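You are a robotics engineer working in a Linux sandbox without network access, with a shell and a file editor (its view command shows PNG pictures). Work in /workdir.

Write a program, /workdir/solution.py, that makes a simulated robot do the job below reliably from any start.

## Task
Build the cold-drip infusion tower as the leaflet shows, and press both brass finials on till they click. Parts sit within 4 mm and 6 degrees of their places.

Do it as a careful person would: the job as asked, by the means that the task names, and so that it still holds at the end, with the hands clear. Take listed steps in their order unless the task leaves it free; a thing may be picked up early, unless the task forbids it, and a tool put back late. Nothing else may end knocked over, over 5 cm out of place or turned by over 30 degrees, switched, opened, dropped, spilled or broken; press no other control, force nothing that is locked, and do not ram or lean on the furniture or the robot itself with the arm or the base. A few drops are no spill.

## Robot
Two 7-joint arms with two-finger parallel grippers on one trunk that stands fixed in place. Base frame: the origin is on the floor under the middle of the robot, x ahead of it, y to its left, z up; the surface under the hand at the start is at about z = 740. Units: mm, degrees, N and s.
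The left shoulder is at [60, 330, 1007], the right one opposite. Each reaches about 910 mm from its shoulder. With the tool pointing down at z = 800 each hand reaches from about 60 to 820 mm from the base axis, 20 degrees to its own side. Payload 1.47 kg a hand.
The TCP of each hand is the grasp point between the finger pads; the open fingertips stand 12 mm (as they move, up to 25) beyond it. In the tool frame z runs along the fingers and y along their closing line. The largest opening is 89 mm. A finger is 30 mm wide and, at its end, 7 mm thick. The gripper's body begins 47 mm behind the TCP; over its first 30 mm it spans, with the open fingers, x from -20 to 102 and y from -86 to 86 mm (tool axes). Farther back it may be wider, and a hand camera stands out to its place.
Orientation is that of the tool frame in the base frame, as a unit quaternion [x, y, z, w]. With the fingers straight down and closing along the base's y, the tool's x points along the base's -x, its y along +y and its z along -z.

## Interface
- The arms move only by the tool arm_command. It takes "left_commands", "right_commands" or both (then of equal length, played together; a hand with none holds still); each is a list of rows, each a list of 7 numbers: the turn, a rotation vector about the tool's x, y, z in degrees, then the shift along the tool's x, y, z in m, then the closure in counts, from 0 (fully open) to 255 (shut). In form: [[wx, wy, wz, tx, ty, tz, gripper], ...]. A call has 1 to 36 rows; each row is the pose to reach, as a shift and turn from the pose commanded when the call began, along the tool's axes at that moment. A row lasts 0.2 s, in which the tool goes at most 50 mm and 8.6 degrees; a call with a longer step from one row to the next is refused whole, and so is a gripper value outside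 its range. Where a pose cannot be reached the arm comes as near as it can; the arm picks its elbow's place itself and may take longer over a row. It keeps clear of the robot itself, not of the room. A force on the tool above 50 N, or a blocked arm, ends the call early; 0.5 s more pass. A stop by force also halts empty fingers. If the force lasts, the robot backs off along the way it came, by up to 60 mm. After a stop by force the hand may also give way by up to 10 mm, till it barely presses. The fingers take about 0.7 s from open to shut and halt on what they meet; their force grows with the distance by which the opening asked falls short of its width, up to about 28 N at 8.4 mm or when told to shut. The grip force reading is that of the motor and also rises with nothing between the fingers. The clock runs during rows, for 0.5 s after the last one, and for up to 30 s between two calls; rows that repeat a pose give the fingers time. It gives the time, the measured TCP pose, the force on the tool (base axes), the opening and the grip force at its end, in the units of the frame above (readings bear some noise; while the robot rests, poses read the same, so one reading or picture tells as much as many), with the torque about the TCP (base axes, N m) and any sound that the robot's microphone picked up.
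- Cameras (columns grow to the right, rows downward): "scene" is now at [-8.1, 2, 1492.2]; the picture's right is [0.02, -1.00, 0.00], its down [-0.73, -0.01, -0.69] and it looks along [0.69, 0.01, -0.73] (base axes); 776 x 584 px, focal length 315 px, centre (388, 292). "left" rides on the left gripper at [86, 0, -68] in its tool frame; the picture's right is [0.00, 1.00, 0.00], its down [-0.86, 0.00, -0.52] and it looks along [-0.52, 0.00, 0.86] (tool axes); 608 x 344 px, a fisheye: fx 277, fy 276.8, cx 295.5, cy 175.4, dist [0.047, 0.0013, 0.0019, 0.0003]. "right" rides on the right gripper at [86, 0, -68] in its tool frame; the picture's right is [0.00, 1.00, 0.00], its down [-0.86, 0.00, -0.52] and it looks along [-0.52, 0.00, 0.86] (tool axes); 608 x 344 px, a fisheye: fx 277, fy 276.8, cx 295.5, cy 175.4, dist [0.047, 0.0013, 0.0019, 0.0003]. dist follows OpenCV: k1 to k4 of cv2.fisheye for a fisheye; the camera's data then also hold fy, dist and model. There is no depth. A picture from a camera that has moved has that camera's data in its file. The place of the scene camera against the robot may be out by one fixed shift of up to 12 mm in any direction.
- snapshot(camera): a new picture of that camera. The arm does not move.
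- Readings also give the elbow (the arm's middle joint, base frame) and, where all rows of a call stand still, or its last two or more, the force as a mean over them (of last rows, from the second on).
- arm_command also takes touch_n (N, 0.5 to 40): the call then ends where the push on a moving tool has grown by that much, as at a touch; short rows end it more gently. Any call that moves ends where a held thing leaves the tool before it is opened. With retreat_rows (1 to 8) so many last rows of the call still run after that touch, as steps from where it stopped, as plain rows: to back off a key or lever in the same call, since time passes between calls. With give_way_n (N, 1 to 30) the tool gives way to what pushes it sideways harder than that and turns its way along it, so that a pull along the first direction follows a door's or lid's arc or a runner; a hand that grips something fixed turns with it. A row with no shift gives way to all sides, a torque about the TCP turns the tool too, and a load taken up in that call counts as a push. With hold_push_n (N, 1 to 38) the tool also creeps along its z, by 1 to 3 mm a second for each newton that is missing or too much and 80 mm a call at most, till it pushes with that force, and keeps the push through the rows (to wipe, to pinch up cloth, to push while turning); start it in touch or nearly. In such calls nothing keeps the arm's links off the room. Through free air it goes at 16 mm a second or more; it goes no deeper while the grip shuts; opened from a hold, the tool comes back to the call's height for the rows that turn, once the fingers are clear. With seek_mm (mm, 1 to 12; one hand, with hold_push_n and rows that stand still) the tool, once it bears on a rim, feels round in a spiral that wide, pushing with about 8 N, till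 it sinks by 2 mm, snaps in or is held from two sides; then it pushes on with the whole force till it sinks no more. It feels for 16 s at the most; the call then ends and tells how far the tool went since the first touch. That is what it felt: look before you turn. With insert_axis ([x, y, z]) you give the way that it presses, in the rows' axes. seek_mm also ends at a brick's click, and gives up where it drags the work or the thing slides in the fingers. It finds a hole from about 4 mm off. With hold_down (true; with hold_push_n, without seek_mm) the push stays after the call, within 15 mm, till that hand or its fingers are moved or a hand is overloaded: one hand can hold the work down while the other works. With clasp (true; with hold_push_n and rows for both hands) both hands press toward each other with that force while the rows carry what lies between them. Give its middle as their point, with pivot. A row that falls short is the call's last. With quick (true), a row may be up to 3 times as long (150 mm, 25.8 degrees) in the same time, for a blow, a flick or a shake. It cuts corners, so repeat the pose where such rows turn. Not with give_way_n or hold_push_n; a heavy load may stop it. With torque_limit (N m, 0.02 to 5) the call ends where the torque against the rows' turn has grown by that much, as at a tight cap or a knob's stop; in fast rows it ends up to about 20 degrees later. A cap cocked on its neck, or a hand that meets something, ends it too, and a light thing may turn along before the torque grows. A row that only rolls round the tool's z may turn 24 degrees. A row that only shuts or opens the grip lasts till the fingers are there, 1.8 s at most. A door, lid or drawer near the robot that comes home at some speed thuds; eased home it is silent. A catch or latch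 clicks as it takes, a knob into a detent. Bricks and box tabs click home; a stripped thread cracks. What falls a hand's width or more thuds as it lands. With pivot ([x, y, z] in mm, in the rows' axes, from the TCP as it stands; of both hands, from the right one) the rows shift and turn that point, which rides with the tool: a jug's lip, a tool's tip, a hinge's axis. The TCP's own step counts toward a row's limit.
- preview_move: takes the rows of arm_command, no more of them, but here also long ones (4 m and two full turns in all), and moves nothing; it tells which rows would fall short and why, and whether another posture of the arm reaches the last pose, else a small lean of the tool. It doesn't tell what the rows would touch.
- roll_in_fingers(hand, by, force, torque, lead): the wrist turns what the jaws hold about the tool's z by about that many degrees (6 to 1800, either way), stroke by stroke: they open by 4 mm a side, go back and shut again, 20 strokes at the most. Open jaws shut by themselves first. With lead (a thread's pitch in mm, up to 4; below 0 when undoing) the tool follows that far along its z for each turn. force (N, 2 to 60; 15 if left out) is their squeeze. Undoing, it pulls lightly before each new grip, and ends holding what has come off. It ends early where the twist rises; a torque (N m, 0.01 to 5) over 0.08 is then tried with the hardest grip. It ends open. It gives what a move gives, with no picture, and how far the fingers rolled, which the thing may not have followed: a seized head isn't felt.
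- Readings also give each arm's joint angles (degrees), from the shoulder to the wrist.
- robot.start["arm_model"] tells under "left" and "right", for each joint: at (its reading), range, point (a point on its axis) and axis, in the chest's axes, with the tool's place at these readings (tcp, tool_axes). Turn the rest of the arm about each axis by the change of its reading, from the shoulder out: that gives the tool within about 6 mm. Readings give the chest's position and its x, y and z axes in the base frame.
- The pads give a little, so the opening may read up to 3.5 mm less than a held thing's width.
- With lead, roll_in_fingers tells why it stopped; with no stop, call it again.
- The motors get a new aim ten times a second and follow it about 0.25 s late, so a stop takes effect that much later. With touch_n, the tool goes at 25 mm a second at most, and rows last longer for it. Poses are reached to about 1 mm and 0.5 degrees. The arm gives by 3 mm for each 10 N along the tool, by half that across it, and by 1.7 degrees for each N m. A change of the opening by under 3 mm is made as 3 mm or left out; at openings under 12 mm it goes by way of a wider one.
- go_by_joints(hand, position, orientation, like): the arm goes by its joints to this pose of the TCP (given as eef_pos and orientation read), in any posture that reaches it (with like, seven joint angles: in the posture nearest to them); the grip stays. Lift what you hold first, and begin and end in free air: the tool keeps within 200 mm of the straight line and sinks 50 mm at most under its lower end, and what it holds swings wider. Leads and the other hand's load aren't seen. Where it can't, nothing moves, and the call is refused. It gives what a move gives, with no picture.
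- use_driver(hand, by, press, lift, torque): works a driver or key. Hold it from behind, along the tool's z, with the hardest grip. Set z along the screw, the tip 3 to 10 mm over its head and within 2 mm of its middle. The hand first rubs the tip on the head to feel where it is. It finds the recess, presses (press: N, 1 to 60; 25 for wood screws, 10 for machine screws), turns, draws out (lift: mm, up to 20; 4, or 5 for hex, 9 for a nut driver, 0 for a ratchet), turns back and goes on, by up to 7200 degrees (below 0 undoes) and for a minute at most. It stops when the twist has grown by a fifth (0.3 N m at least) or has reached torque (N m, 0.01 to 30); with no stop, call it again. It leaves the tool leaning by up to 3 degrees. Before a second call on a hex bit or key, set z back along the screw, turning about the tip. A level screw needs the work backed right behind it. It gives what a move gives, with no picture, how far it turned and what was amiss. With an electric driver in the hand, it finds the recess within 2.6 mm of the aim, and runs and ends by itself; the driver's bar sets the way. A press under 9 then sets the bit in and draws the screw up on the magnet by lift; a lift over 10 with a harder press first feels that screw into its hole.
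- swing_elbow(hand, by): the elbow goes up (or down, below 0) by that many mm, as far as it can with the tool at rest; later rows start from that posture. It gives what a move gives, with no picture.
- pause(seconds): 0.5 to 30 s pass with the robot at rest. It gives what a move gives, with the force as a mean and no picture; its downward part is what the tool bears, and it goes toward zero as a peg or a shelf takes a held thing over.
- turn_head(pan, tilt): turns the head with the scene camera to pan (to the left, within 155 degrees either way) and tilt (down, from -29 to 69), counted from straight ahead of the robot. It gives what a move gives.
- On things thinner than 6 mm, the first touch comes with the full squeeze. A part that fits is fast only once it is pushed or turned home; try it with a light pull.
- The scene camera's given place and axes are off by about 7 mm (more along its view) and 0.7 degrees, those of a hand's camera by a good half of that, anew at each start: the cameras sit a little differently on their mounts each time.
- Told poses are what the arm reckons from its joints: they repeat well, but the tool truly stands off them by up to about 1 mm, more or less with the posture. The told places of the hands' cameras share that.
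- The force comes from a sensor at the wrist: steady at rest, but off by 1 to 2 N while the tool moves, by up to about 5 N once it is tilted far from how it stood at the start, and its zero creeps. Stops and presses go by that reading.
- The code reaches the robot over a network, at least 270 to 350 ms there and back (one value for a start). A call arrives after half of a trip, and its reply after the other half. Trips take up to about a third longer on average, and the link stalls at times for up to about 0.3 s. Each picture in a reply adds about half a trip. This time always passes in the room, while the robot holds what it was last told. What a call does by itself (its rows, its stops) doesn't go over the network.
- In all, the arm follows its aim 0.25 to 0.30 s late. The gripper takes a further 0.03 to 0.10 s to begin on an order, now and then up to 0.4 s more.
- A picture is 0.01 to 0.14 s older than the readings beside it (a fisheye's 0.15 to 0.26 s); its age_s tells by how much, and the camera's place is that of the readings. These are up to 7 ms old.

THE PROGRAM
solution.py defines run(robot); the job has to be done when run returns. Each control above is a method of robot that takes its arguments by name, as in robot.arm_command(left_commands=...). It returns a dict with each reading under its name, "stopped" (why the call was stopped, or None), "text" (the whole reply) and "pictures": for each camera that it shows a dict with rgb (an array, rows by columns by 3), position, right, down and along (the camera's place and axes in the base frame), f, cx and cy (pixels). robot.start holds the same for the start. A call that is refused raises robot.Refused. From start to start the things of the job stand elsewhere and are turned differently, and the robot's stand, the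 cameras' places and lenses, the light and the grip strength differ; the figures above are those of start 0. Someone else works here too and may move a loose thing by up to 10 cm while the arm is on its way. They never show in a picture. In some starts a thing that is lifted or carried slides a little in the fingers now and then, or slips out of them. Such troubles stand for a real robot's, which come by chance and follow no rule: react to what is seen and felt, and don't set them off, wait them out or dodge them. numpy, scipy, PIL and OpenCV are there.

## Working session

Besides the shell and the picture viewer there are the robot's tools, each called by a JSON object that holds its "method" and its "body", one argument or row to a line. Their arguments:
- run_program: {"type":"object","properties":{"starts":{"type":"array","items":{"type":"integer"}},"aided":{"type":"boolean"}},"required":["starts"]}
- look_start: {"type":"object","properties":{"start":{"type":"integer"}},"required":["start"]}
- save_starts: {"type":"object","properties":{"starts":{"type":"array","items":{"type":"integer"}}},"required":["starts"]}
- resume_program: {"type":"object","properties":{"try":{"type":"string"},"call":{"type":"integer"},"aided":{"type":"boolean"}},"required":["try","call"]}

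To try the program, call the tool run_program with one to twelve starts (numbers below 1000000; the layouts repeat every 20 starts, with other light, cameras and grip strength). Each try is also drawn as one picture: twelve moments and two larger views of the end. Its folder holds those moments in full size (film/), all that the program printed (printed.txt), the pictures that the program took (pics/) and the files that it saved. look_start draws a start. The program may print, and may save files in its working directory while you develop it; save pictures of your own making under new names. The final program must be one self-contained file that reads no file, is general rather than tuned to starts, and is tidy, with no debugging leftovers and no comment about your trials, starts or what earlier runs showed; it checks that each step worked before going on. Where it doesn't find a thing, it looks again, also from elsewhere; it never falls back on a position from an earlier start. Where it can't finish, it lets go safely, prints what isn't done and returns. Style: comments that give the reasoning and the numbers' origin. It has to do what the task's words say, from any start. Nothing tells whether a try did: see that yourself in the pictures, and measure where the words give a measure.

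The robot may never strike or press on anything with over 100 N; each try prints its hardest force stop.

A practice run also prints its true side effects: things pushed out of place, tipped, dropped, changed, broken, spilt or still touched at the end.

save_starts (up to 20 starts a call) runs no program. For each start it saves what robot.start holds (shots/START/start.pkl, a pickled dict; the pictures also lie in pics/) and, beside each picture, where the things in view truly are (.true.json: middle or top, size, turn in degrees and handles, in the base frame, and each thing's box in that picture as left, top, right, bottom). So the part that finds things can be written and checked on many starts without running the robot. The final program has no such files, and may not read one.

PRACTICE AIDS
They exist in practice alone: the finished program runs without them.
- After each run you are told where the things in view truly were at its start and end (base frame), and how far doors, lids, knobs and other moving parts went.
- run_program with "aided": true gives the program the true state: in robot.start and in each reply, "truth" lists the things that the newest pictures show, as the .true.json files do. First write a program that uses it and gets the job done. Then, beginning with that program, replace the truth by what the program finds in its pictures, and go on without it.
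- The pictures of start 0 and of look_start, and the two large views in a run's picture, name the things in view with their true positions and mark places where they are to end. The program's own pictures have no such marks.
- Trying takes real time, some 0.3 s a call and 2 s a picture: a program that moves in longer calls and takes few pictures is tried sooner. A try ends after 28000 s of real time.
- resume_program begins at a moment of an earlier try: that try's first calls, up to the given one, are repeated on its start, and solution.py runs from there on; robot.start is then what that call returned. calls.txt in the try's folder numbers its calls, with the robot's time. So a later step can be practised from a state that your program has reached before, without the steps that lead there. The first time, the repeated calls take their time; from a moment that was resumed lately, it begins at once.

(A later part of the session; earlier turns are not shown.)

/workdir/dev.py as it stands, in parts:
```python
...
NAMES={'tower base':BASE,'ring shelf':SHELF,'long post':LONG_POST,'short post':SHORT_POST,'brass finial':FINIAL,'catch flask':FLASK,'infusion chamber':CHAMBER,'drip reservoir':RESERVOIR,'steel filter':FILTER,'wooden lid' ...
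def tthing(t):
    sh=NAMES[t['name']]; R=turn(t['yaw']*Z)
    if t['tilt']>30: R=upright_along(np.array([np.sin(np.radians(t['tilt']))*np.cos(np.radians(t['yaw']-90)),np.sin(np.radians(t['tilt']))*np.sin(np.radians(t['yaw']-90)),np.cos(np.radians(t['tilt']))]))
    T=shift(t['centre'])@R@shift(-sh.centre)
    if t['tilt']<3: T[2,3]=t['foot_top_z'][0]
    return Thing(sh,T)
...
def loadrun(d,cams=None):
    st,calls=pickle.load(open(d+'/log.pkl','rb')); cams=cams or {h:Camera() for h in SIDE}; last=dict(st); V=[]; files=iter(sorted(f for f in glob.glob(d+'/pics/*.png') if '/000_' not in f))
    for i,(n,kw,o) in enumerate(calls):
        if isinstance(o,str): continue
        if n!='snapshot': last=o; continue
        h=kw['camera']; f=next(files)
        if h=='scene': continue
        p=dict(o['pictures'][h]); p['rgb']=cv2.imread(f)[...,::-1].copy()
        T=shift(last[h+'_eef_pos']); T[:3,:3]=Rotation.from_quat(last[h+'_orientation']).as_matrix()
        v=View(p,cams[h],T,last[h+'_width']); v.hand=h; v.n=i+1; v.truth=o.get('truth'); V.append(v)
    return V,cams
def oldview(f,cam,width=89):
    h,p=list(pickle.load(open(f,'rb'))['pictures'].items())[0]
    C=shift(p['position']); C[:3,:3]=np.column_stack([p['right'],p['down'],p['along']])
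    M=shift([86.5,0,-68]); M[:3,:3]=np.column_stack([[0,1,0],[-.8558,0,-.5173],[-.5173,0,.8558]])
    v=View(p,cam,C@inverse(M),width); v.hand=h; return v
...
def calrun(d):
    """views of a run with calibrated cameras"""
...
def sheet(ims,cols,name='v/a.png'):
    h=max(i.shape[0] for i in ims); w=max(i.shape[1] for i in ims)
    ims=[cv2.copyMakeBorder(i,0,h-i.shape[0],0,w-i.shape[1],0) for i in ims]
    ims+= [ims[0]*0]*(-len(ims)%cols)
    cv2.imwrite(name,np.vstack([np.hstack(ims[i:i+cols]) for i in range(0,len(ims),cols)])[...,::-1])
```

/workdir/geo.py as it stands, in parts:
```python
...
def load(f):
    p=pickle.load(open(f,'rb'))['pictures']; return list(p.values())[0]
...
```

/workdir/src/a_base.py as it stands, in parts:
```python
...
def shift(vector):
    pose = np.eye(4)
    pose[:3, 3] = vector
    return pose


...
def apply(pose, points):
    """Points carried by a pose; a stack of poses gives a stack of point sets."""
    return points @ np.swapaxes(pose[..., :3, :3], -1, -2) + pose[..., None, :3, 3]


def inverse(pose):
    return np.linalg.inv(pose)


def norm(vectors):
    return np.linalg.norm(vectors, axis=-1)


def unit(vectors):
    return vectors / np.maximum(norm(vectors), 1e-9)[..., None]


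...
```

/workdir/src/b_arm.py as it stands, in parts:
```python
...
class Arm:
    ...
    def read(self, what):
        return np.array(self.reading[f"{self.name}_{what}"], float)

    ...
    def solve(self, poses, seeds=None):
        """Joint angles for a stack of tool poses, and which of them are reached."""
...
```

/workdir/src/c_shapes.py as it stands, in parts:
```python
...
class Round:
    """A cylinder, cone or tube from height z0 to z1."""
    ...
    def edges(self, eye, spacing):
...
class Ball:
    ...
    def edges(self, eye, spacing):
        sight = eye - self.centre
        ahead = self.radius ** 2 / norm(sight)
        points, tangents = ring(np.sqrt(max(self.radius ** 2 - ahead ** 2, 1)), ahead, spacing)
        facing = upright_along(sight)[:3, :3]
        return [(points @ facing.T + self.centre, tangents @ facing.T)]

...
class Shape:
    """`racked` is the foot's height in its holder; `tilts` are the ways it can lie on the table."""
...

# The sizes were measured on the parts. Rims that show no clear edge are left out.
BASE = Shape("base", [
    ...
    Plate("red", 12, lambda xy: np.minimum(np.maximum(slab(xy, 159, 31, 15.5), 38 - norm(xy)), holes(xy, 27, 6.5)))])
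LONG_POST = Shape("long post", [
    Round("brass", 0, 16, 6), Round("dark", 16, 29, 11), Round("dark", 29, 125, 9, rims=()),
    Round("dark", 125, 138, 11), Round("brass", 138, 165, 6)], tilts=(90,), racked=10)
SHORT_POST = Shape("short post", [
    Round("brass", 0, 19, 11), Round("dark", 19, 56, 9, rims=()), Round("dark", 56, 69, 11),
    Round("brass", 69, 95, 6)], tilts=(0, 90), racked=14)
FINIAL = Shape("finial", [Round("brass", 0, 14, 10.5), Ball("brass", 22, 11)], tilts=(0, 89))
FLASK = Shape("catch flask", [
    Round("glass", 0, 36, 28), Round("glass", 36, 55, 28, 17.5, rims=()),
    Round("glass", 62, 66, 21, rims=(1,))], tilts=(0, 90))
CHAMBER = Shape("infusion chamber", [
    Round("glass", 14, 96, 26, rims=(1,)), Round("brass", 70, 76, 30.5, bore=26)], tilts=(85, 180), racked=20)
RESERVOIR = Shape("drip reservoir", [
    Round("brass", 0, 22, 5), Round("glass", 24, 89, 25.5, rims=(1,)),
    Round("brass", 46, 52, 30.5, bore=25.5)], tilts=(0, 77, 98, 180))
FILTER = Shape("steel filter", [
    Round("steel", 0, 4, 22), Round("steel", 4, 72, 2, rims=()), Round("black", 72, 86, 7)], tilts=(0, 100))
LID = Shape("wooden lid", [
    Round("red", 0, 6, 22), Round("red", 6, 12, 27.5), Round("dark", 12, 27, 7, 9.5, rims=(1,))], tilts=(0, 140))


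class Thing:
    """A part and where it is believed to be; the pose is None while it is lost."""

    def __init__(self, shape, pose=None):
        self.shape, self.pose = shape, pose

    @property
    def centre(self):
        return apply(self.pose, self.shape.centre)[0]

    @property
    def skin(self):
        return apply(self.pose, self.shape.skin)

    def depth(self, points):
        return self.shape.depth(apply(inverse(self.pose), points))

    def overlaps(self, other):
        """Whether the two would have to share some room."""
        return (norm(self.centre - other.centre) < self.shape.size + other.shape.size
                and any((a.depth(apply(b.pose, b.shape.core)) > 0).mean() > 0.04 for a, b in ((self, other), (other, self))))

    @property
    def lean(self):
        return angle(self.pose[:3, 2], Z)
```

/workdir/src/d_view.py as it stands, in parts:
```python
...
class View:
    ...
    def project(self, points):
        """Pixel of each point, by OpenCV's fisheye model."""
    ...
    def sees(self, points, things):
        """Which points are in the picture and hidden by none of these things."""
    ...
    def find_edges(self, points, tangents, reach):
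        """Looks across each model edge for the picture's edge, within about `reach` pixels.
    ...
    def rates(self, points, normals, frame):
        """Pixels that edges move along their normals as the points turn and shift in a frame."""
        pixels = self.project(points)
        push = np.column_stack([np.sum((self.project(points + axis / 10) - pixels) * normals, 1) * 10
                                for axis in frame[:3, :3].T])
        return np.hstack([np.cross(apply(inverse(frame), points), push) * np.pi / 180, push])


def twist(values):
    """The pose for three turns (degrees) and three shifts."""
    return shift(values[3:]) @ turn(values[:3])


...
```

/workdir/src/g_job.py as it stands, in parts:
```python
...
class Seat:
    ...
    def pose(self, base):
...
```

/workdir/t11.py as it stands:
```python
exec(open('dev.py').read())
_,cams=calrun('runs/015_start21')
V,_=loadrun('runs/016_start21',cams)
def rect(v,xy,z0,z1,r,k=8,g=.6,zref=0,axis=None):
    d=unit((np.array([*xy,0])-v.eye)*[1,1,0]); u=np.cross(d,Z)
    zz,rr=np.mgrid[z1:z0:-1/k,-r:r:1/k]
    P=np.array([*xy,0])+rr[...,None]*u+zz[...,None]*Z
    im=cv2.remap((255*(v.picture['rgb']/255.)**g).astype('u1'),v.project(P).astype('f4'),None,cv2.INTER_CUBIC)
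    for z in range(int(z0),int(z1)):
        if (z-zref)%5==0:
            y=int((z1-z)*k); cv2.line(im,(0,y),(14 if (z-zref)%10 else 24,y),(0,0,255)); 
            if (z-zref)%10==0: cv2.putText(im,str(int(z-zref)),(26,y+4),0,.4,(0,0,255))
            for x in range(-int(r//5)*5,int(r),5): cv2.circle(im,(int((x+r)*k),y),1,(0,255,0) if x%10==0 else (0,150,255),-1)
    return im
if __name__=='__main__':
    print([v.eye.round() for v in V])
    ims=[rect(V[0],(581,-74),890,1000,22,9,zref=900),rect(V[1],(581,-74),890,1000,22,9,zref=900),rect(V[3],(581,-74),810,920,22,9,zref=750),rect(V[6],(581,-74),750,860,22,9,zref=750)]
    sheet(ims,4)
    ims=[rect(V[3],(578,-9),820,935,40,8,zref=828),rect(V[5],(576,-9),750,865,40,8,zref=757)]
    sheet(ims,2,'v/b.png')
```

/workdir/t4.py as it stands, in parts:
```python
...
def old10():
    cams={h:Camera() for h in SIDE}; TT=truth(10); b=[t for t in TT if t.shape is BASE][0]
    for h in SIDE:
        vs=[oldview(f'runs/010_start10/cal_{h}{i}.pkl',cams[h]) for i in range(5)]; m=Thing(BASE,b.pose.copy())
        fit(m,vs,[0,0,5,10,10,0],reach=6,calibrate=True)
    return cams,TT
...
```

View /workdir/v/a.png

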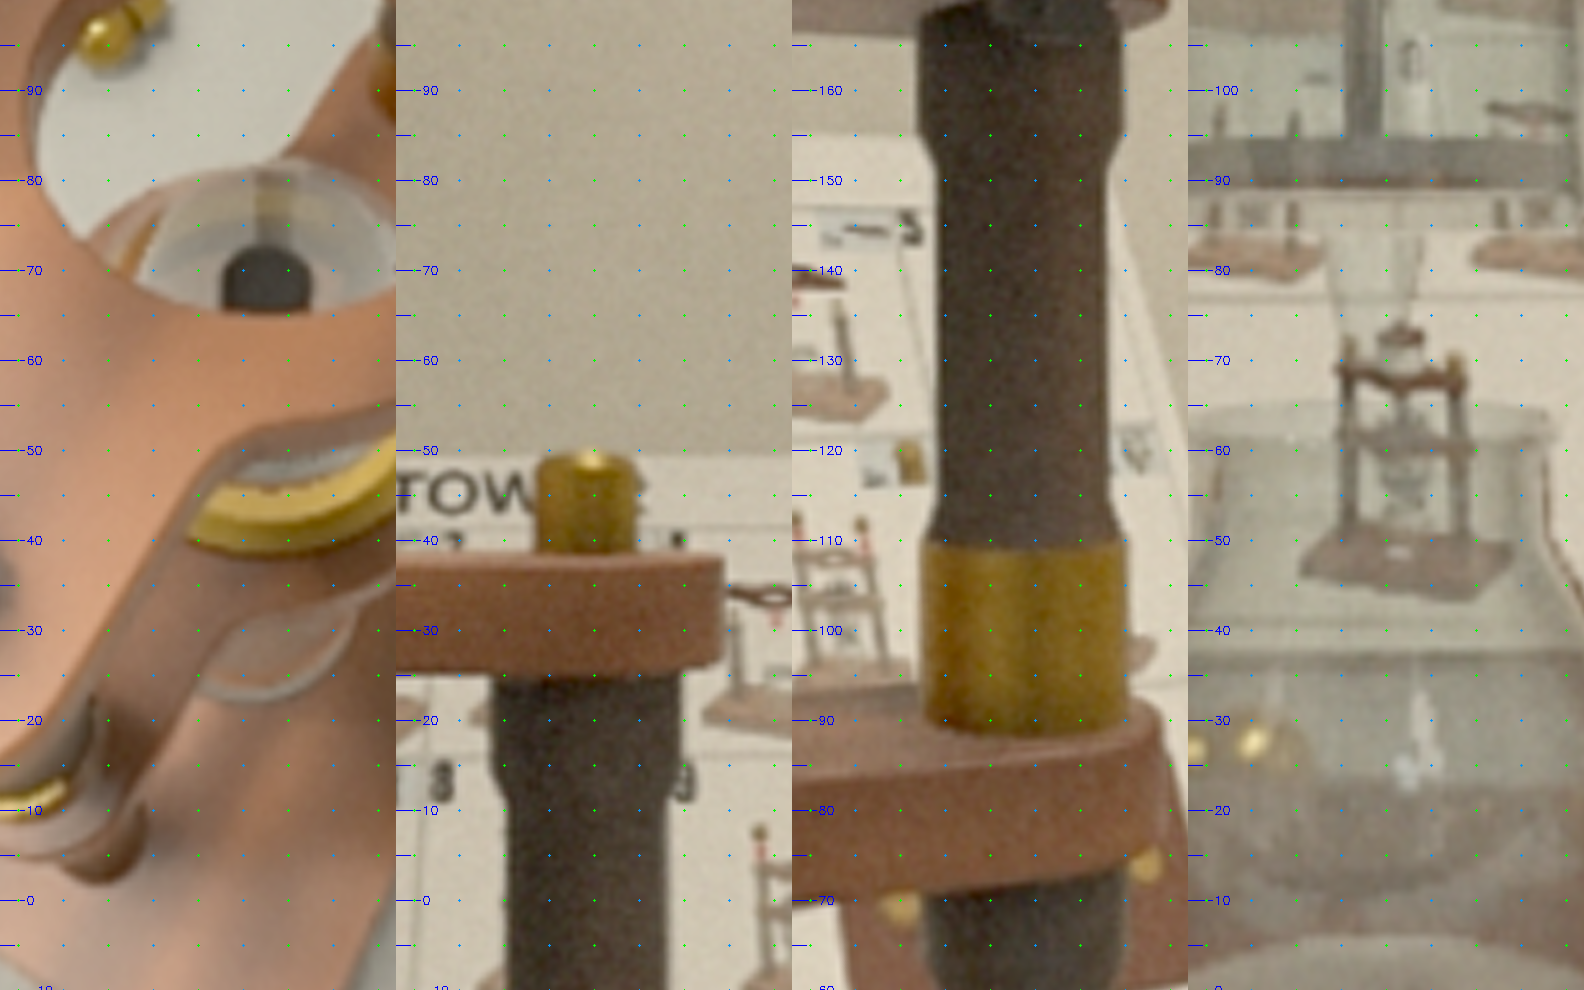

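View /workdir/v/b.png

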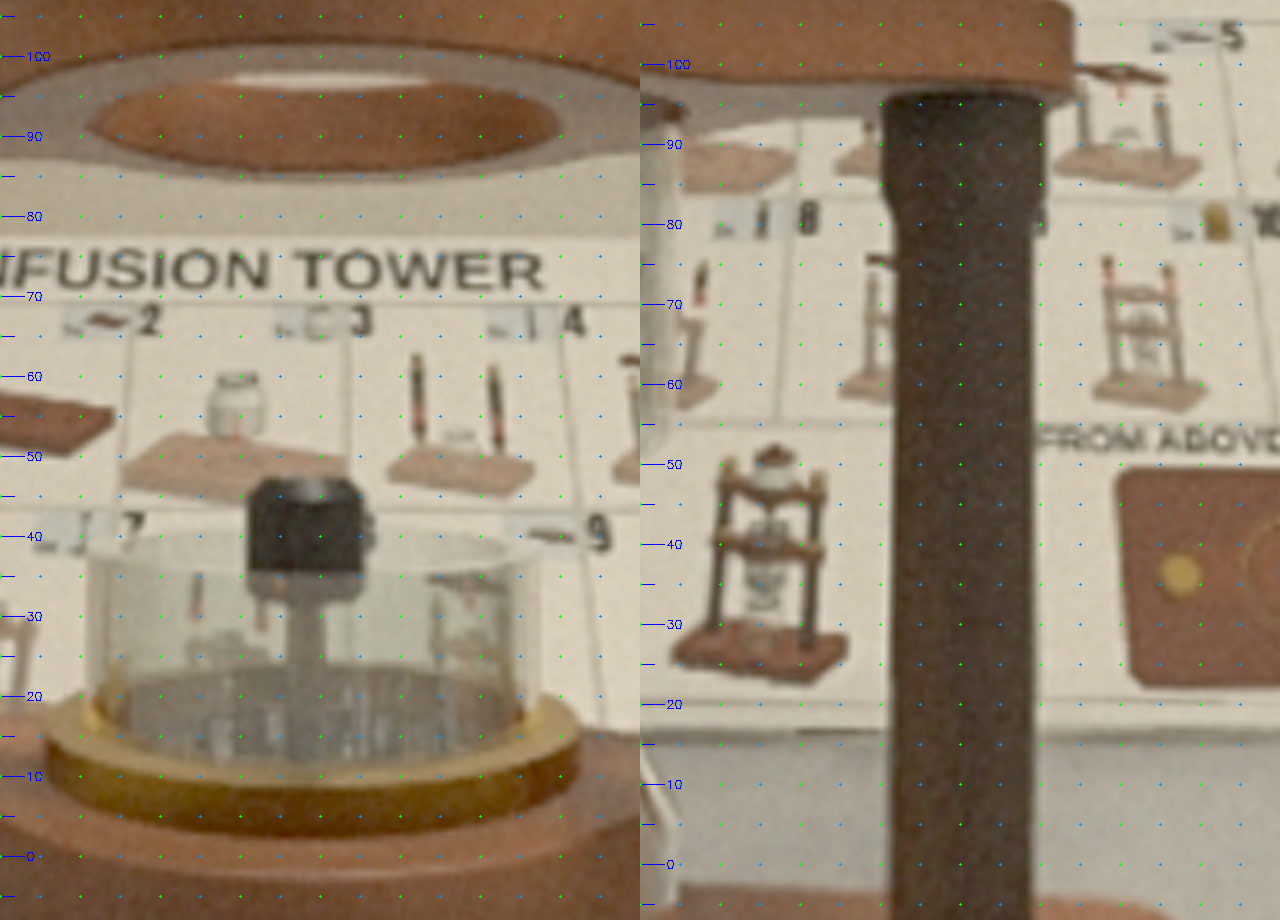

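```bash
cd /workdir && ls runs/016_start21/pics | head -30; sed -i "s|files=iter(sorted(f for f in glob.glob(d+'/pics/\*.png') if '/000_' not in f))|files=iter(sorted(glob.glob(d+'/pics/*.png'))[-max(1,sum(n=='snapshot' for n,_,_ in calls)):])|" dev.py; python3 t11.py; ls runs/015_start21/pics | wc -l
```

```text
217_left.json
217_left.png
221_right.json
221_right.png
223_right.json
223_right.png
226_right.json
226_right.png
228_right.json
228_right.png
231_right.json
231_right.png
235_right.json
235_right.png
237_right.json
237_right.png
[array([ 426., -101.,  990.]), array([ 426., -100.,  940.]), array([426., -37., 940.]), array([416., -37., 890.]), array([ 406., -101.,  859.]), array([406., -38., 840.]), array([ 406., -101.,  849.])]
154
```

View /workdir/v/a.png

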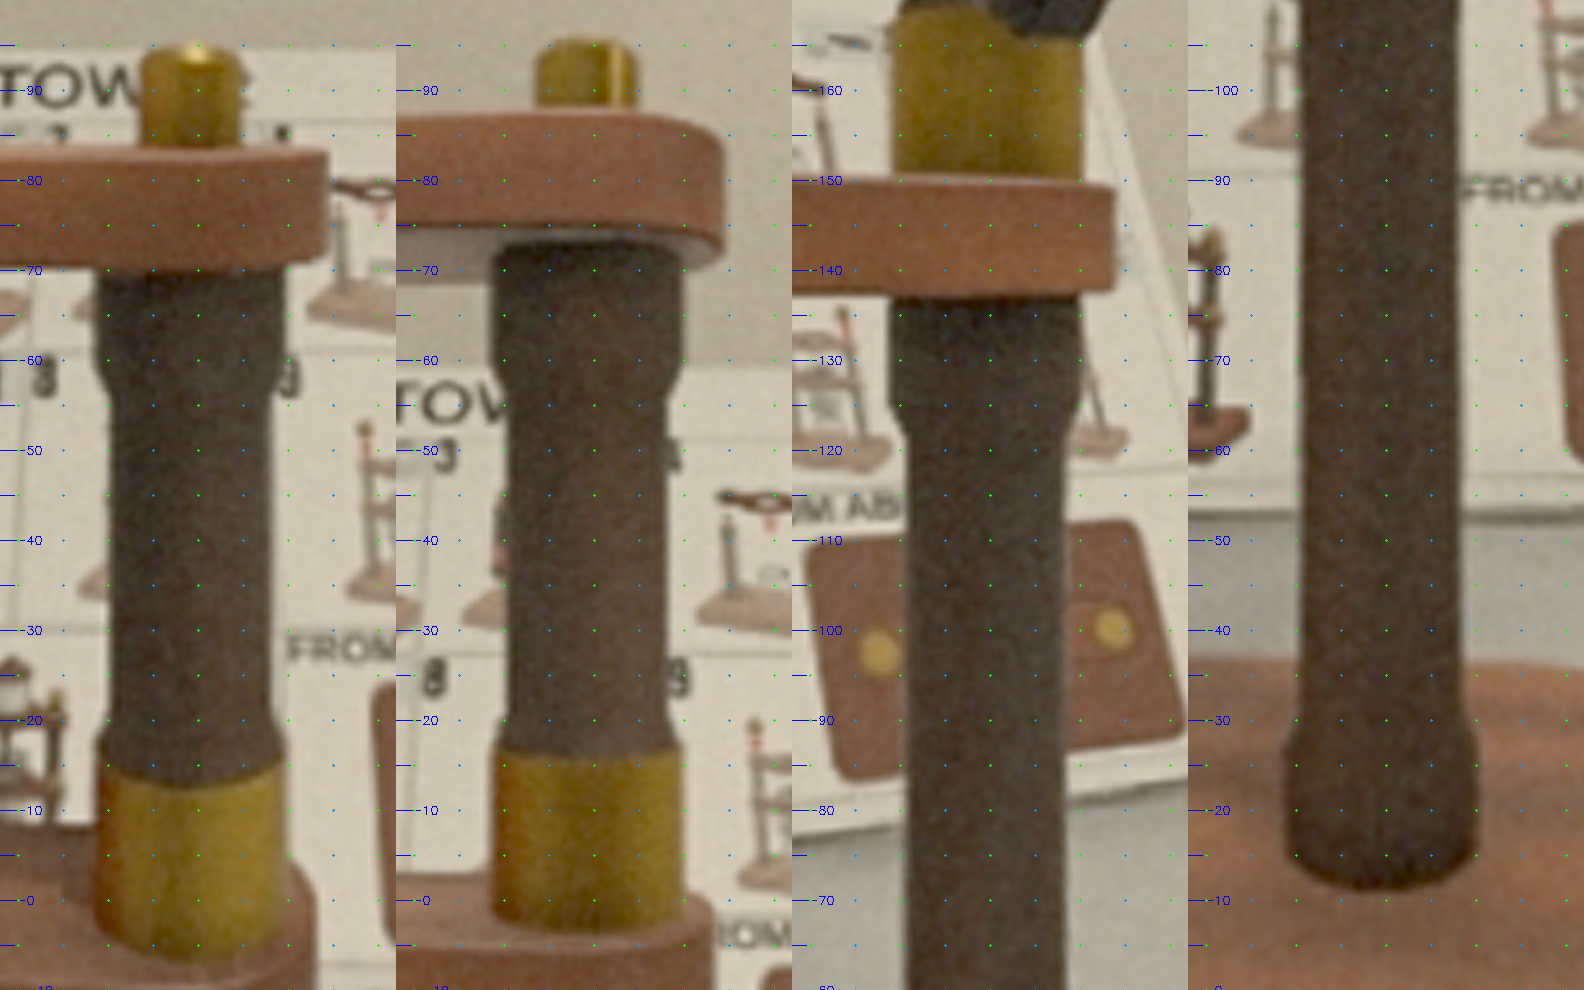

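View /workdir/v/b.png

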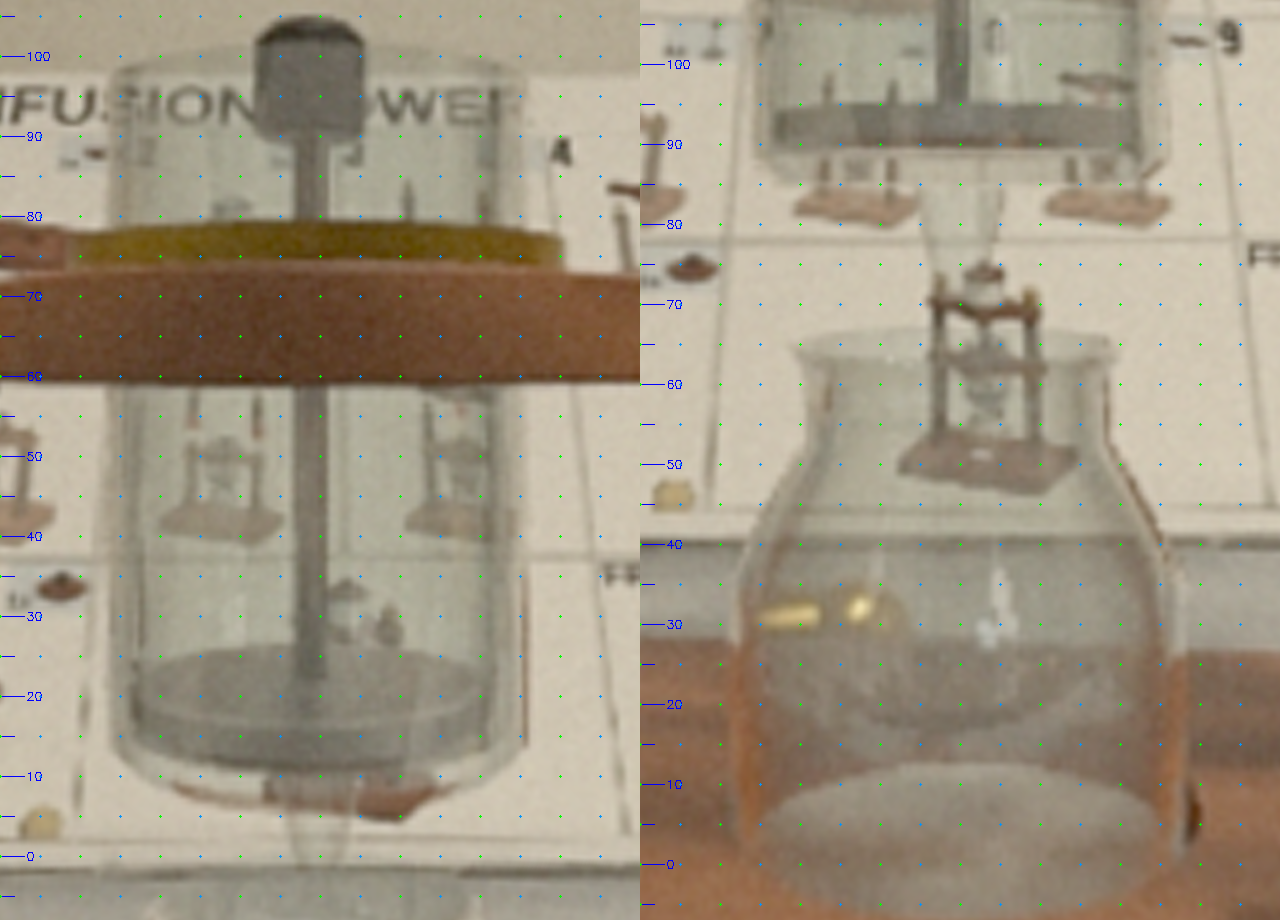

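```bash
cd /workdir && python3 - <<'E'
p='src/c_shapes.py'; s=open(p).read()
a=s.index('LONG_POST = Shape'); b=s.index('class Thing')
s=s[:a]+'''LONG_POST = Shape("long post", [
    Round("brass", 0, 16, 5.5), Round("dark", 16, 28, 10.5, rims=(0,)), Round("dark", 28, 32, 10.5, 9, rims=()),
    Round("dark", 32, 122, 9, rims=()), *post_head(138, 165)], tilts=(90,), racked=10)
SHORT_POST = Shape("short post", [
    Round("brass", 0, 18, 10.5), Round("dark", 18, 21, 10.5, 9, rims=()), Round("dark", 21, 56, 9, rims=()),
    *post_head(72, 95)], tilts=(0, 90), racked=14)
FINIAL = Shape("finial", [Round("brass", 0, 12, 10.5, bore=7), Ball("brass", 21.5, 11.4)], tilts=(0, 89))
FLASK = Shape("catch flask", [
    Round("glass", 0, 36, 28, rims=(0,)), Round("glass", 36, 53, 28, 18.7, rims=()),
    Round("glass", 53, 62, 18.7, rims=()), Round("glass", 62, 66, 18.7, 20.5, rims=(1,))], tilts=(0, 90))
CHAMBER = Shape("infusion chamber", [
    Round("glass", 0, 14, 3, 5.5, rims=()), Round("glass", 14, 96, 26, rims=(1,)),
    Round("brass", 72, 77, 30.5, bore=26)], tilts=(85, 180), racked=20)
RESERVOIR = Shape("drip reservoir", [
    Round("brass", 0, 22, 5), Round("glass", 24, 89, 25.5, rims=(1,)),
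    Round("brass", 46, 52, 30.5, bore=25.5)], tilts=(0, 77, 98, 180))
FILTER = Shape("steel filter", [
    Round("steel", 0, 5, 22), Round("steel", 5, 72, 2, rims=()), Round("black", 72, 86, 7)], tilts=(0, 100))
LID = Shape("wooden lid", [
    Round("red", 0, 6, 22), Round("red", 6, 12, 27.5), Round("dark", 12, 27, 7, 9.5, rims=(1,))], tilts=(0, 140))


'''+s[b:]
s=s.replace('''# The sizes were measured on the parts.''','''def post_head(shoulder, top):
    """A post's upper end: the collar that carries a shelf, and the chamfered pin."""
    return [Round("dark", shoulder - 16, shoulder - 12, 9, 10.5, rims=()),
            Round("dark", shoulder - 12, shoulder, 10.5, rims=(1,)),
            Round("brass", shoulder, top - 1.5, 5.5), Round("brass", top - 1.5, top, 5.5, 4, rims=(1,))]


# The sizes were measured on the parts.''')
open(p,'w').write(s)
E
cat > prof.py <<'E'
exec(open('dev.py').read())
def allviews(dirs):
    out=[]
    for d in dirs:
        V,c=calrun(d); out+=V
        if d.endswith('015_start21'): out+=loadrun('runs/016_start21',c)[0]
    return out
def elements(shape,eye,sp):
    out=[]
    for i,p in enumerate(shape.pieces):
        e=p.edges(eye,sp)
        if isinstance(p,Ball): out.append((f'{i} ball',*e[0])); continue
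        names=[f'{i} {p.material} rim z{p.z[end]} r{r}' for end in p.rims for r in (p.r[end],p.bore) if r]
        names+=[f'{i} {p.material} side z{p.z} r{p.r}']*2
        out+=[(n,*x) for n,x in zip(names,e) if len(x[0])]
    return out
def regress(shape,V,far=270,lying=False):
    obs=[]
    for v in V:
        ts=[t for t in v.truth if t['name'] in NAMES]; th=[tthing(t) for t in ts]
        for t,T in zip(ts,th):
            if T.shape is shape and norm(T.centre-v.eye)<far and (t['tilt']<=2 or (shape is FINIAL and abs(t['tilt']-89)<2)):
                if t['tilt']<=2: T.pose[2,3]=np.mean(t['foot_top_z'])-shape.height/2
                obs.append([v,T.pose,[o for o in th if o is not T and o.lean<3],np.zeros(6),.3+t['tilt']*.7])
    par={}
    for width in (3,2.2,1.6,1.2,1,1,1):
        keys={}; blocks=[]; stat={}
        for o in obs:
            v,P0,others,val,tl=o; fr=shift(apply(P0,shape.centre)[0]); T=Thing(shape,fr@twist(val)@inverse(fr)@P0)
            eye=apply(inverse(T.pose),v.eye)[0]; A=[];B=[];y=[];W=[]
            for n,p,tn in elements(shape,eye,3*norm(eye-shape.centre)/277):
                seen=v.sees(apply(T.pose,p),[T,*others])
                if seen.sum()<2: continue
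                p,tn=p[seen],tn[seen]; k=keys.setdefault(n,len(keys)); d=par.setdefault(n,np.zeros(2))
                rad=unit(p-shape.pieces[int(n[0])].centre) if 'ball' in n else unit(p*[1,1,0])
                p=p+rad*d[0]+Z*d[1]; P=apply(T.pose,p)
                nm,off,w=v.find_edges(P,tn@T.pose[:3,:3].T,width)
                f=lambda dv:np.sum((v.project(apply(T.pose,p+dv/10))-v.project(P))*nm,1)*10
                A.append(v.rates(P,nm,shift(val[3:])@fr)); B.append((k,np.column_stack([f(rad),f(Z*1.)*('side' not in n)]))); y.append(off); W.append(w)
                s=stat.setdefault(n,[0,0]); s[0]+=w.sum(); s[1]+=len(w)
            if A: blocks.append((o,np.vstack(A),B,np.concatenate(y),np.concatenate(W)))
        K=2*len(keys); H=np.eye(K)/4; g=-np.concatenate([par[n] for n in keys])/4; back=[]
        for o,A,B,y,w in blocks:
            Bm=np.zeros((len(y),K)); r=0
            for k,b in B: Bm[r:r+len(b),2*k:2*k+2]=b; r+=len(b)
            w=w*.5; pr=1/np.array([o[4],o[4],.01 if o[1][2,2]>.9 else 2,1.2,1.2,.6])**2
            Haa=A.T*w@A+np.diag(pr); ga=A.T*w@y-pr*o[3]; Hab=A.T*w@Bm; Hi=np.linalg.inv(Haa)
            H+=Bm.T*w@Bm-Hab.T@Hi@Hab; g+=Bm.T*w@y-Hab.T@Hi@ga; back.append((o,Hi,ga,Hab))
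        x=np.linalg.solve(H,g)
        for n,k in keys.items(): par[n]+=x[2*k:2*k+2]
        for o,Hi,ga,Hab in back: o[3]+=Hi@(ga-Hab@x)
    sd=np.sqrt(np.diag(np.linalg.inv(H)))
    print(shape.name,len(obs),'views; pose rms',np.sqrt(np.mean([o[3]**2 for o in obs],0)))
    for n in sorted(keys): print('   %-44s dr %5.2f dz %5.2f  (sd %.2f %.2f) share %.2f n %d'%(n,*par[n],*sd[2*keys[n]:2*keys[n]+2],stat[n][0]/stat[n][1],stat[n][1]))
if __name__=='__main__':
    V=allviews([d for d in sys.argv[1:] if '/' in d])
    for n,sh in NAMES.items():
        if not sh.flat and any(a in n for a in sys.argv[1:]): regress(sh,V)
E
time python3 prof.py runs/015_start{20,21,34,37} post fin flask cham res fil lid
```

```text
long post 218 views; pose rms [0.15 0.19 0.   0.76 0.68 0.19]
   0 brass rim z0 r5.5                          dr  3.16 dz  9.68  (sd 0.32 1.00) share 0.73 n 203
   0 brass side z(0, 16) r(5.5, 5.5)            dr  1.95 dz  0.00  (sd 1.16 2.00) share 0.07 n 15
   1 dark rim z16 r10.5                         dr  0.17 dz  0.11  (sd 0.05 0.18) share 0.86 n 2034
   1 dark side z(16, 28) r(10.5, 10.5)          dr  0.28 dz  0.00  (sd 0.03 2.00) share 0.87 n 1454
   2 dark side z(28, 32) r(10.5, 9)             dr -0.15 dz  0.00  (sd 0.14 2.00) share 0.88 n 66
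   3 dark side z(32, 122) r(9, 9)               dr  0.05 dz  0.00  (sd 0.01 2.00) share 0.85 n 8474
   4 dark side z(122, 126) r(9, 10.5)           dr  0.49 dz  0.00  (sd 0.08 2.00) share 0.73 n 217
   5 dark rim z138 r10.5                        dr  0.06 dz  0.03  (sd 0.03 0.12) share 0.62 n 1409
   5 dark side z(126, 138) r(10.5, 10.5)        dr  0.31 dz  0.00  (sd 0.03 2.00) share 0.86 n 663
   6 brass rim z138 r5.5                        dr  0.43 dz -0.20  (sd 0.06 0.14) share 0.58 n 544
   6 brass rim z163.5 r5.5                      dr  0.46 dz  0.08  (sd 0.03 0.11) share 0.64 n 1059
   6 brass side z(138, 163.5) r(5.5, 5.5)       dr  0.48 dz  0.00  (sd 0.02 2.00) share 0.68 n 1762
   7 brass rim z165 r4                          dr  0.70 dz  0.15  (sd 0.03 0.11) share 0.70 n 813
short post 174 views; pose rms [0.28 0.27 0.   0.84 0.67 0.25]
   0 brass rim z0 r10.5                         dr  0.14 dz -0.38  (sd 0.06 0.24) share 0.41 n 1558
   0 brass rim z18 r10.5                        dr  0.40 dz -0.13  (sd 0.04 0.14) share 0.70 n 1967
   0 brass side z(0, 18) r(10.5, 10.5)          dr  0.51 dz  0.00  (sd 0.03 2.00) share 0.59 n 1748
   1 dark side z(18, 21) r(10.5, 9)             dr  0.17 dz  0.00  (sd 0.22 2.00) share 0.97 n 20
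   2 dark side z(21, 56) r(9, 9)                dr  0.05 dz  0.00  (sd 0.02 2.00) share 0.74 n 2610
   3 dark side z(56, 60) r(9, 10.5)             dr  0.24 dz  0.00  (sd 0.07 2.00) share 0.73 n 246
   4 dark rim z72 r10.5                         dr  0.21 dz -0.13  (sd 0.02 0.11) share 0.67 n 2128
   4 dark side z(60, 72) r(10.5, 10.5)          dr  0.31 dz  0.00  (sd 0.02 2.00) share 0.85 n 1041
   5 brass rim z72 r5.5                         dr  0.40 dz -0.24  (sd 0.05 0.15) share 0.54 n 710
   5 brass rim z93.5 r5.5                       dr  0.49 dz -0.04  (sd 0.03 0.10) share 0.63 n 1316
   5 brass side z(72, 93.5) r(5.5, 5.5)         dr  0.48 dz  0.00  (sd 0.02 2.00) share 0.70 n 1655
   6 brass rim z95 r4                           dr  0.68 dz -0.06  (sd 0.03 0.10) share 0.64 n 980
   6 brass side z(93.5, 95) r(5.5, 4)           dr  0.55 dz  0.00  (sd 0.21 2.00) share 0.65 n 15
finial 68 views; pose rms [ 5.97 11.    0.21  0.76  0.78  0.24]
   0 brass rim z0 r10.5                         dr -0.11 dz  0.12  (sd 0.07 0.18) share 0.63 n 1054
   0 brass rim z0 r7                            dr -0.51 dz  0.41  (sd 0.08 0.18) share 0.62 n 510
   0 brass rim z12 r10.5                        dr -0.20 dz  1.53  (sd 0.07 0.19) share 0.50 n 739
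   0 brass rim z12 r7                           dr  3.10 dz  1.53  (sd 0.23 0.21) share 0.54 n 201
   0 brass side z(0, 12) r(10.5, 10.5)          dr -0.16 dz  0.00  (sd 0.04 2.00) share 0.83 n 442
   1 ball                                       dr -0.24 dz  0.65  (sd 0.04 0.18) share 0.75 n 1086
catch flask 92 views; pose rms [0.27 0.35 0.   0.84 0.59 0.31]
   0 glass rim z0 r28                           dr  0.17 dz  1.24  (sd 0.05 0.22) share 0.42 n 4161
   0 glass side z(0, 36) r(28, 28)              dr  0.23 dz  0.00  (sd 0.04 2.00) share 0.69 n 1847
   1 glass side z(36, 53) r(28, 18.7)           dr  0.62 dz  0.00  (sd 0.08 2.00) share 0.46 n 650
   2 glass side z(53, 62) r(18.7, 18.7)         dr  0.11 dz  0.00  (sd 0.06 2.00) share 0.40 n 484
   3 glass rim z66 r20.5                        dr  0.18 dz -0.40  (sd 0.04 0.15) share 0.46 n 2872
   3 glass side z(62, 66) r(18.7, 20.5)         dr  0.37 dz  0.00  (sd 0.12 2.00) share 0.44 n 135
infusion chamber 125 views; pose rms [0.19 0.24 0.   0.98 0.67 0.34]
   0 glass side z(0, 14) r(3, 5.5)              dr  0.45 dz  0.00  (sd 0.13 2.00) share 0.18 n 380
   1 glass rim z96 r26                          dr  0.11 dz  0.19  (sd 0.04 0.14) share 0.46 n 3682
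   1 glass side z(14, 96) r(26, 26)             dr -0.17 dz  0.00  (sd 0.03 2.00) share 0.66 n 2348
   2 brass rim z72 r26                          dr  0.20 dz -0.31  (sd 0.05 0.17) share 0.45 n 2306
   2 brass rim z72 r30.5                        dr -0.11 dz -0.16  (sd 0.05 0.17) share 0.79 n 1914
   2 brass rim z77 r26                          dr -0.21 dz -0.04  (sd 0.03 0.15) share 0.65 n 3666
   2 brass rim z77 r30.5                        dr  0.16 dz  0.09  (sd 0.04 0.15) share 0.76 n 4353
   2 brass side z(72, 77) r(30.5, 30.5)         dr  0.05 dz  0.00  (sd 0.07 2.00) share 0.85 n 217
drip reservoir 35 views; pose rms [0.21 0.07 0.   0.97 0.66 0.3 ]
   0 brass rim z0 r5                            dr  0.12 dz -0.65  (sd 0.58 0.94) share 0.14 n 122
   0 brass rim z22 r5                           dr  0.49 dz  3.70  (sd 0.08 0.39) share 0.64 n 237
   0 brass side z(0, 22) r(5, 5)                dr  0.18 dz  0.00  (sd 0.16 2.00) share 0.10 n 340
   1 glass rim z89 r25.5                        dr  0.36 dz  0.72  (sd 0.07 0.24) share 0.44 n 1033
   1 glass side z(24, 89) r(25.5, 25.5)         dr  0.27 dz  0.00  (sd 0.06 2.00) share 0.69 n 568
   2 brass rim z46 r25.5                        dr  0.45 dz  1.19  (sd 0.10 0.32) share 0.58 n 705
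   2 brass rim z46 r30.5                        dr -0.42 dz  1.25  (sd 0.08 0.32) share 0.91 n 667
   2 brass rim z52 r25.5                        dr  0.15 dz  0.40  (sd 0.06 0.28) share 0.67 n 1211
   2 brass rim z52 r30.5                        dr -0.11 dz  0.73  (sd 0.06 0.28) share 0.73 n 1398
   2 brass side z(46, 52) r(30.5, 30.5)         dr -0.31 dz  0.00  (sd 0.11 2.00) share 0.94 n 90
steel filter 95 views; pose rms [0.33 0.33 0.   0.86 0.8  0.29]
   0 steel rim z0 r22                           dr -0.34 dz  0.10  (sd 0.06 0.20) share 0.57 n 1246
   0 steel rim z5 r22                           dr  0.19 dz -0.05  (sd 0.04 0.19) share 0.66 n 2689
   0 steel side z(0, 5) r(22, 22)               dr  0.23 dz  0.00  (sd 0.10 2.00) share 0.55 n 206
   1 steel side z(5, 72) r(2, 2)                dr  0.09 dz  0.00  (sd 0.03 2.00) share 0.64 n 2294
   2 black rim z72 r7                           dr -0.31 dz  0.86  (sd 0.07 0.22) share 0.75 n 507
   2 black rim z86 r7                           dr -0.07 dz -1.47  (sd 0.04 0.17) share 0.65 n 873
   2 black side z(72, 86) r(7, 7)               dr -0.19 dz  0.00  (sd 0.04 2.00) share 0.85 n 580
wooden lid 30 views; pose rms [0.08 0.02 0.   0.78 0.69 0.2 ]
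   0 red rim z0 r22                             dr -1.97 dz -0.35  (sd 0.70 0.73) share 0.54 n 88
   1 red rim z12 r27.5                          dr -0.10 dz  0.08  (sd 0.09 0.33) share 0.81 n 632
   1 red rim z6 r27.5                           dr -0.25 dz  0.99  (sd 0.12 0.38) share 0.53 n 333
   1 red side z(6, 12) r(27.5, 27.5)            dr -0.14 dz  0.00  (sd 0.15 2.00) share 0.83 n 46
   2 dark rim z27 r9.5                          dr -1.07 dz  0.72  (sd 0.13 0.34) share 0.53 n 171
   2 dark side z(12, 27) r(7, 9.5)              dr  0.02 dz  0.00  (sd 0.13 2.00) share 0.81 n 86
real	2m50.203s
user	2m48.468s
sys	0m1.348s
```

```bash
cd /workdir && cat t4.py; ls runs/010*/ | head -50
```

```text
exec(open('dev.py').read())
def old10():
    cams={h:Camera() for h in SIDE}; TT=truth(10); b=[t for t in TT if t.shape is BASE][0]
    for h in SIDE:
        vs=[oldview(f'runs/010_start10/cal_{h}{i}.pkl',cams[h]) for i in range(5)]; m=Thing(BASE,b.pose.copy())
        fit(m,vs,[0,0,5,10,10,0],reach=6,calibrate=True)
    return cams,TT
def old19():
    cams={h:Camera() for h in SIDE}; TT=truth(19); b=[t for t in TT if t.shape is BASE][0]
    R=[oldview(f,cams['right']) for f in glob.glob('runs/004_start19/*.pkl') if 'right' in pickle.load(open(f,'rb'))['pictures']]
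    L=[oldview(f,cams['left']) for f in glob.glob('runs/005_start19/*.pkl') if 'left' in pickle.load(open(f,'rb'))['pictures']]
    for vs in (R,L):
        m=Thing(BASE,b.pose.copy()); print(fit(m,vs,[0,0,.5,.5,.5,0],reach=8,calibrate=True),np.concatenate(difference(np.eye(4),vs[0].camera.correction)))
    return cams,TT
if __name__=='__main__':
    c10,T10=old10(); c19,T19=old19(); ims=[]
    for n,sh,w in (('cham',CHAMBER,68),('res',RESERVOIR,68),('flask',FLASK,78),('filter',FILTER,47),('lid',LID,47)):
        t=[t for t in T10 if t.shape is sh][0]; v=oldview(f'runs/010_start10/{n}_pre.pkl',c10['right'],w); p0=t.pose.copy()
        q=fit(t,[v],[0,0,0,3,3,0],reach=3); ims.append(draw(v,[t],330,1)); print(n,round(q,2),(t.pose-p0)[:3,3],end=' ')
        t=[t for t in T19 if t.shape is sh][0]; vs=[oldview(f'runs/004_start19/{n}{i}.pkl',c19['right']) for i in (0,1)]; p0=t.pose.copy()
        q=fit(t,vs,[0,0,0,3,3,0],reach=3); ims+=[draw(v,[t],330,1) for v in vs]; print(round(q,2),(t.pose-p0)[:3,3])
    save('v/a.png',[ims[3*j+i] for i in range(3) for j in range(5)],5)
cal_left0.pkl
cal_left1.pkl
cal_left2.pkl
cal_left3.pkl
cal_left4.pkl
cal_right0.pkl
cal_right1.pkl
cal_right2.pkl
cal_right3.pkl
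cal_right4.pkl
calls.txt
cham_grip.pkl
cham_own.pkl
cham_pose.pkl
cham_pre.pkl
cham_side.pkl
film
film.png
filter_grip.pkl
filter_own.pkl
filter_pose.pkl
filter_pre.pkl
filter_side.pkl
fin_grip.pkl
fin_own.pkl
fin_pose.pkl
fin_pre.pkl
fin_side.pkl
flask_grip.pkl
flask_own.pkl
flask_pose.pkl
flask_pre.pkl
flask_side.pkl
lid_grip.pkl
lid_own.pkl
lid_pose.pkl
lid_pre.pkl
lid_side.pkl
pics
printed.txt
res_grip.pkl
res_own.pkl
res_pose.pkl
res_pre.pkl
res_side.pkl
solution.py
```

```bash
cd /workdir && cat > t12.py <<'E'
exec(open('t4.py').read().split("if __name__")[0])
exec(open('t11.py').read().split("if __name__")[0].split("V,_=loadrun('runs/016_start21',cams)")[1])
c,T=old10(); ims=[]
for n,sh in (('res',RESERVOIR),('lid',LID),('fin',FINIAL)):
    v=oldview(f'runs/010_start10/{n}_side.pkl',c['left']); g=pickle.load(open(f'runs/010_start10/{n}_grip.pkl','rb')); p=pickle.load(open(f'runs/010_start10/{n}_pose.pkl','rb'))
    t=min([t for t in T if t.shape is sh],key=lambda t:norm(t.centre-g['right_eef_pos']))
    def P(r): m=shift(r['right_eef_pos']); m[:3,:3]=Rotation.from_quat(r['right_orientation']).as_matrix(); return m
    t.pose=P(p)@inverse(P(g))@t.pose; print(v.hand,v.eye,t.pose[:3,3],t.lean)
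    z=t.centre[2]-sh.height/2
    ims.append(rect(v,t.centre[:2],z-8,z+max(sh.height+8,50),36,7,zref=round(z)))
sheet(ims,3)
E
python3 t12.py
```

```text
Traceback (most recent call last):
  File "/workdir/t12.py", line 6, in <module>
    t=min([t for t in T if t.shape is sh],key=lambda t:norm(t.centre-g['right_eef_pos']))
  File "/workdir/t12.py", line 6, in <lambda>
    t=min([t for t in T if t.shape is sh],key=lambda t:norm(t.centre-g['right_eef_pos']))
                                                                     ~^^^^^^^^^^^^^^^^^
KeyError: 'right_eef_pos'
```

```bash
cd /workdir && grep -n "pkl\|save\|dump" runs/010_start10/solution.py | tail -12; python3 -c "
import pickle
for n in ('grip','pose','side'): 
    g=pickle.load(open('runs/010_start10/res_%s.pkl'%n,'rb')); print(n,type(g), list(g.keys()) if isinstance(g,dict) else g)"
```

```text
34:        pickle.dump({k:v for k,v in r.items()},open(f'{name}.pkl','wb'))
98:        pickle.dump(b.pose(h),open(name+'_pose.pkl','wb')); b.snap('left',name+'_side')
grip <class 'dict'> ['stopped', 'text', 'taken', 'truth', 'pictures']
pose <class 'tuple'> (array([ 450.1,  -69.8, 1040.9]), array([[-2.82884300e-03,  9.99995999e-01,  4.00119236e-06],
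       [ 9.99991998e-01,  2.82884300e-03, -2.82884300e-03],
       [-2.82884300e-03, -4.00119236e-06, -9.99995999e-01]]))
side <class 'dict'> ['stopped', 'text', 'taken', 'truth', 'pictures']
```

```bash
cd /workdir && cat > t12.py <<'E'
exec(open('t4.py').read().split("if __name__")[0])
exec(open('t11.py').read().split("if __name__")[0].split("V,_=loadrun('runs/016_start21',cams)")[1])
c,T=old10(); ims=[]
for n,sh in (('res',RESERVOIR),('lid',LID),('fin',FINIAL)):
    v=oldview(f'runs/010_start10/{n}_side.pkl',c['left']); g=pickle.load(open(f'runs/010_start10/{n}_side.pkl','rb'))
    t=max([t for t in g['truth'] if NAMES.get(t['name']) is sh],key=lambda t:t['centre'][2]); print(v.eye,t)
    z=t['centre'][2]-sh.height/2
    ims.append(rect(v,t['centre'][:2],z-8,z+max(sh.height+8,50),36,7,zref=round(z)))
sheet(ims,3)
E
python3 t12.py
```

```text
[451.47 135.48 992.33] {'name': 'drip reservoir', 'centre': [450.0, -70.0, 1005.0], 'size': [61.0, 61.0, 89.0], 'yaw': 103.0, 'tilt': 0, 'foot_top_z': [961.0, 1050.0]}
[451.57 135.48 992.33] {'name': 'wooden lid', 'centre': [451.0, -71.0, 990.0], 'size': [55.0, 55.0, 27.0], 'yaw': -7.0, 'tilt': 0, 'foot_top_z': [976.0, 1004.0]}
[451.97 135.28 992.13] {'name': 'brass finial', 'centre': [473.0, 200.0, 751.0], 'size': [23.0, 22.0, 33.0], 'yaw': -22.0, 'tilt': 89, 'foot_top_z': [740.0, 762.0]}
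```

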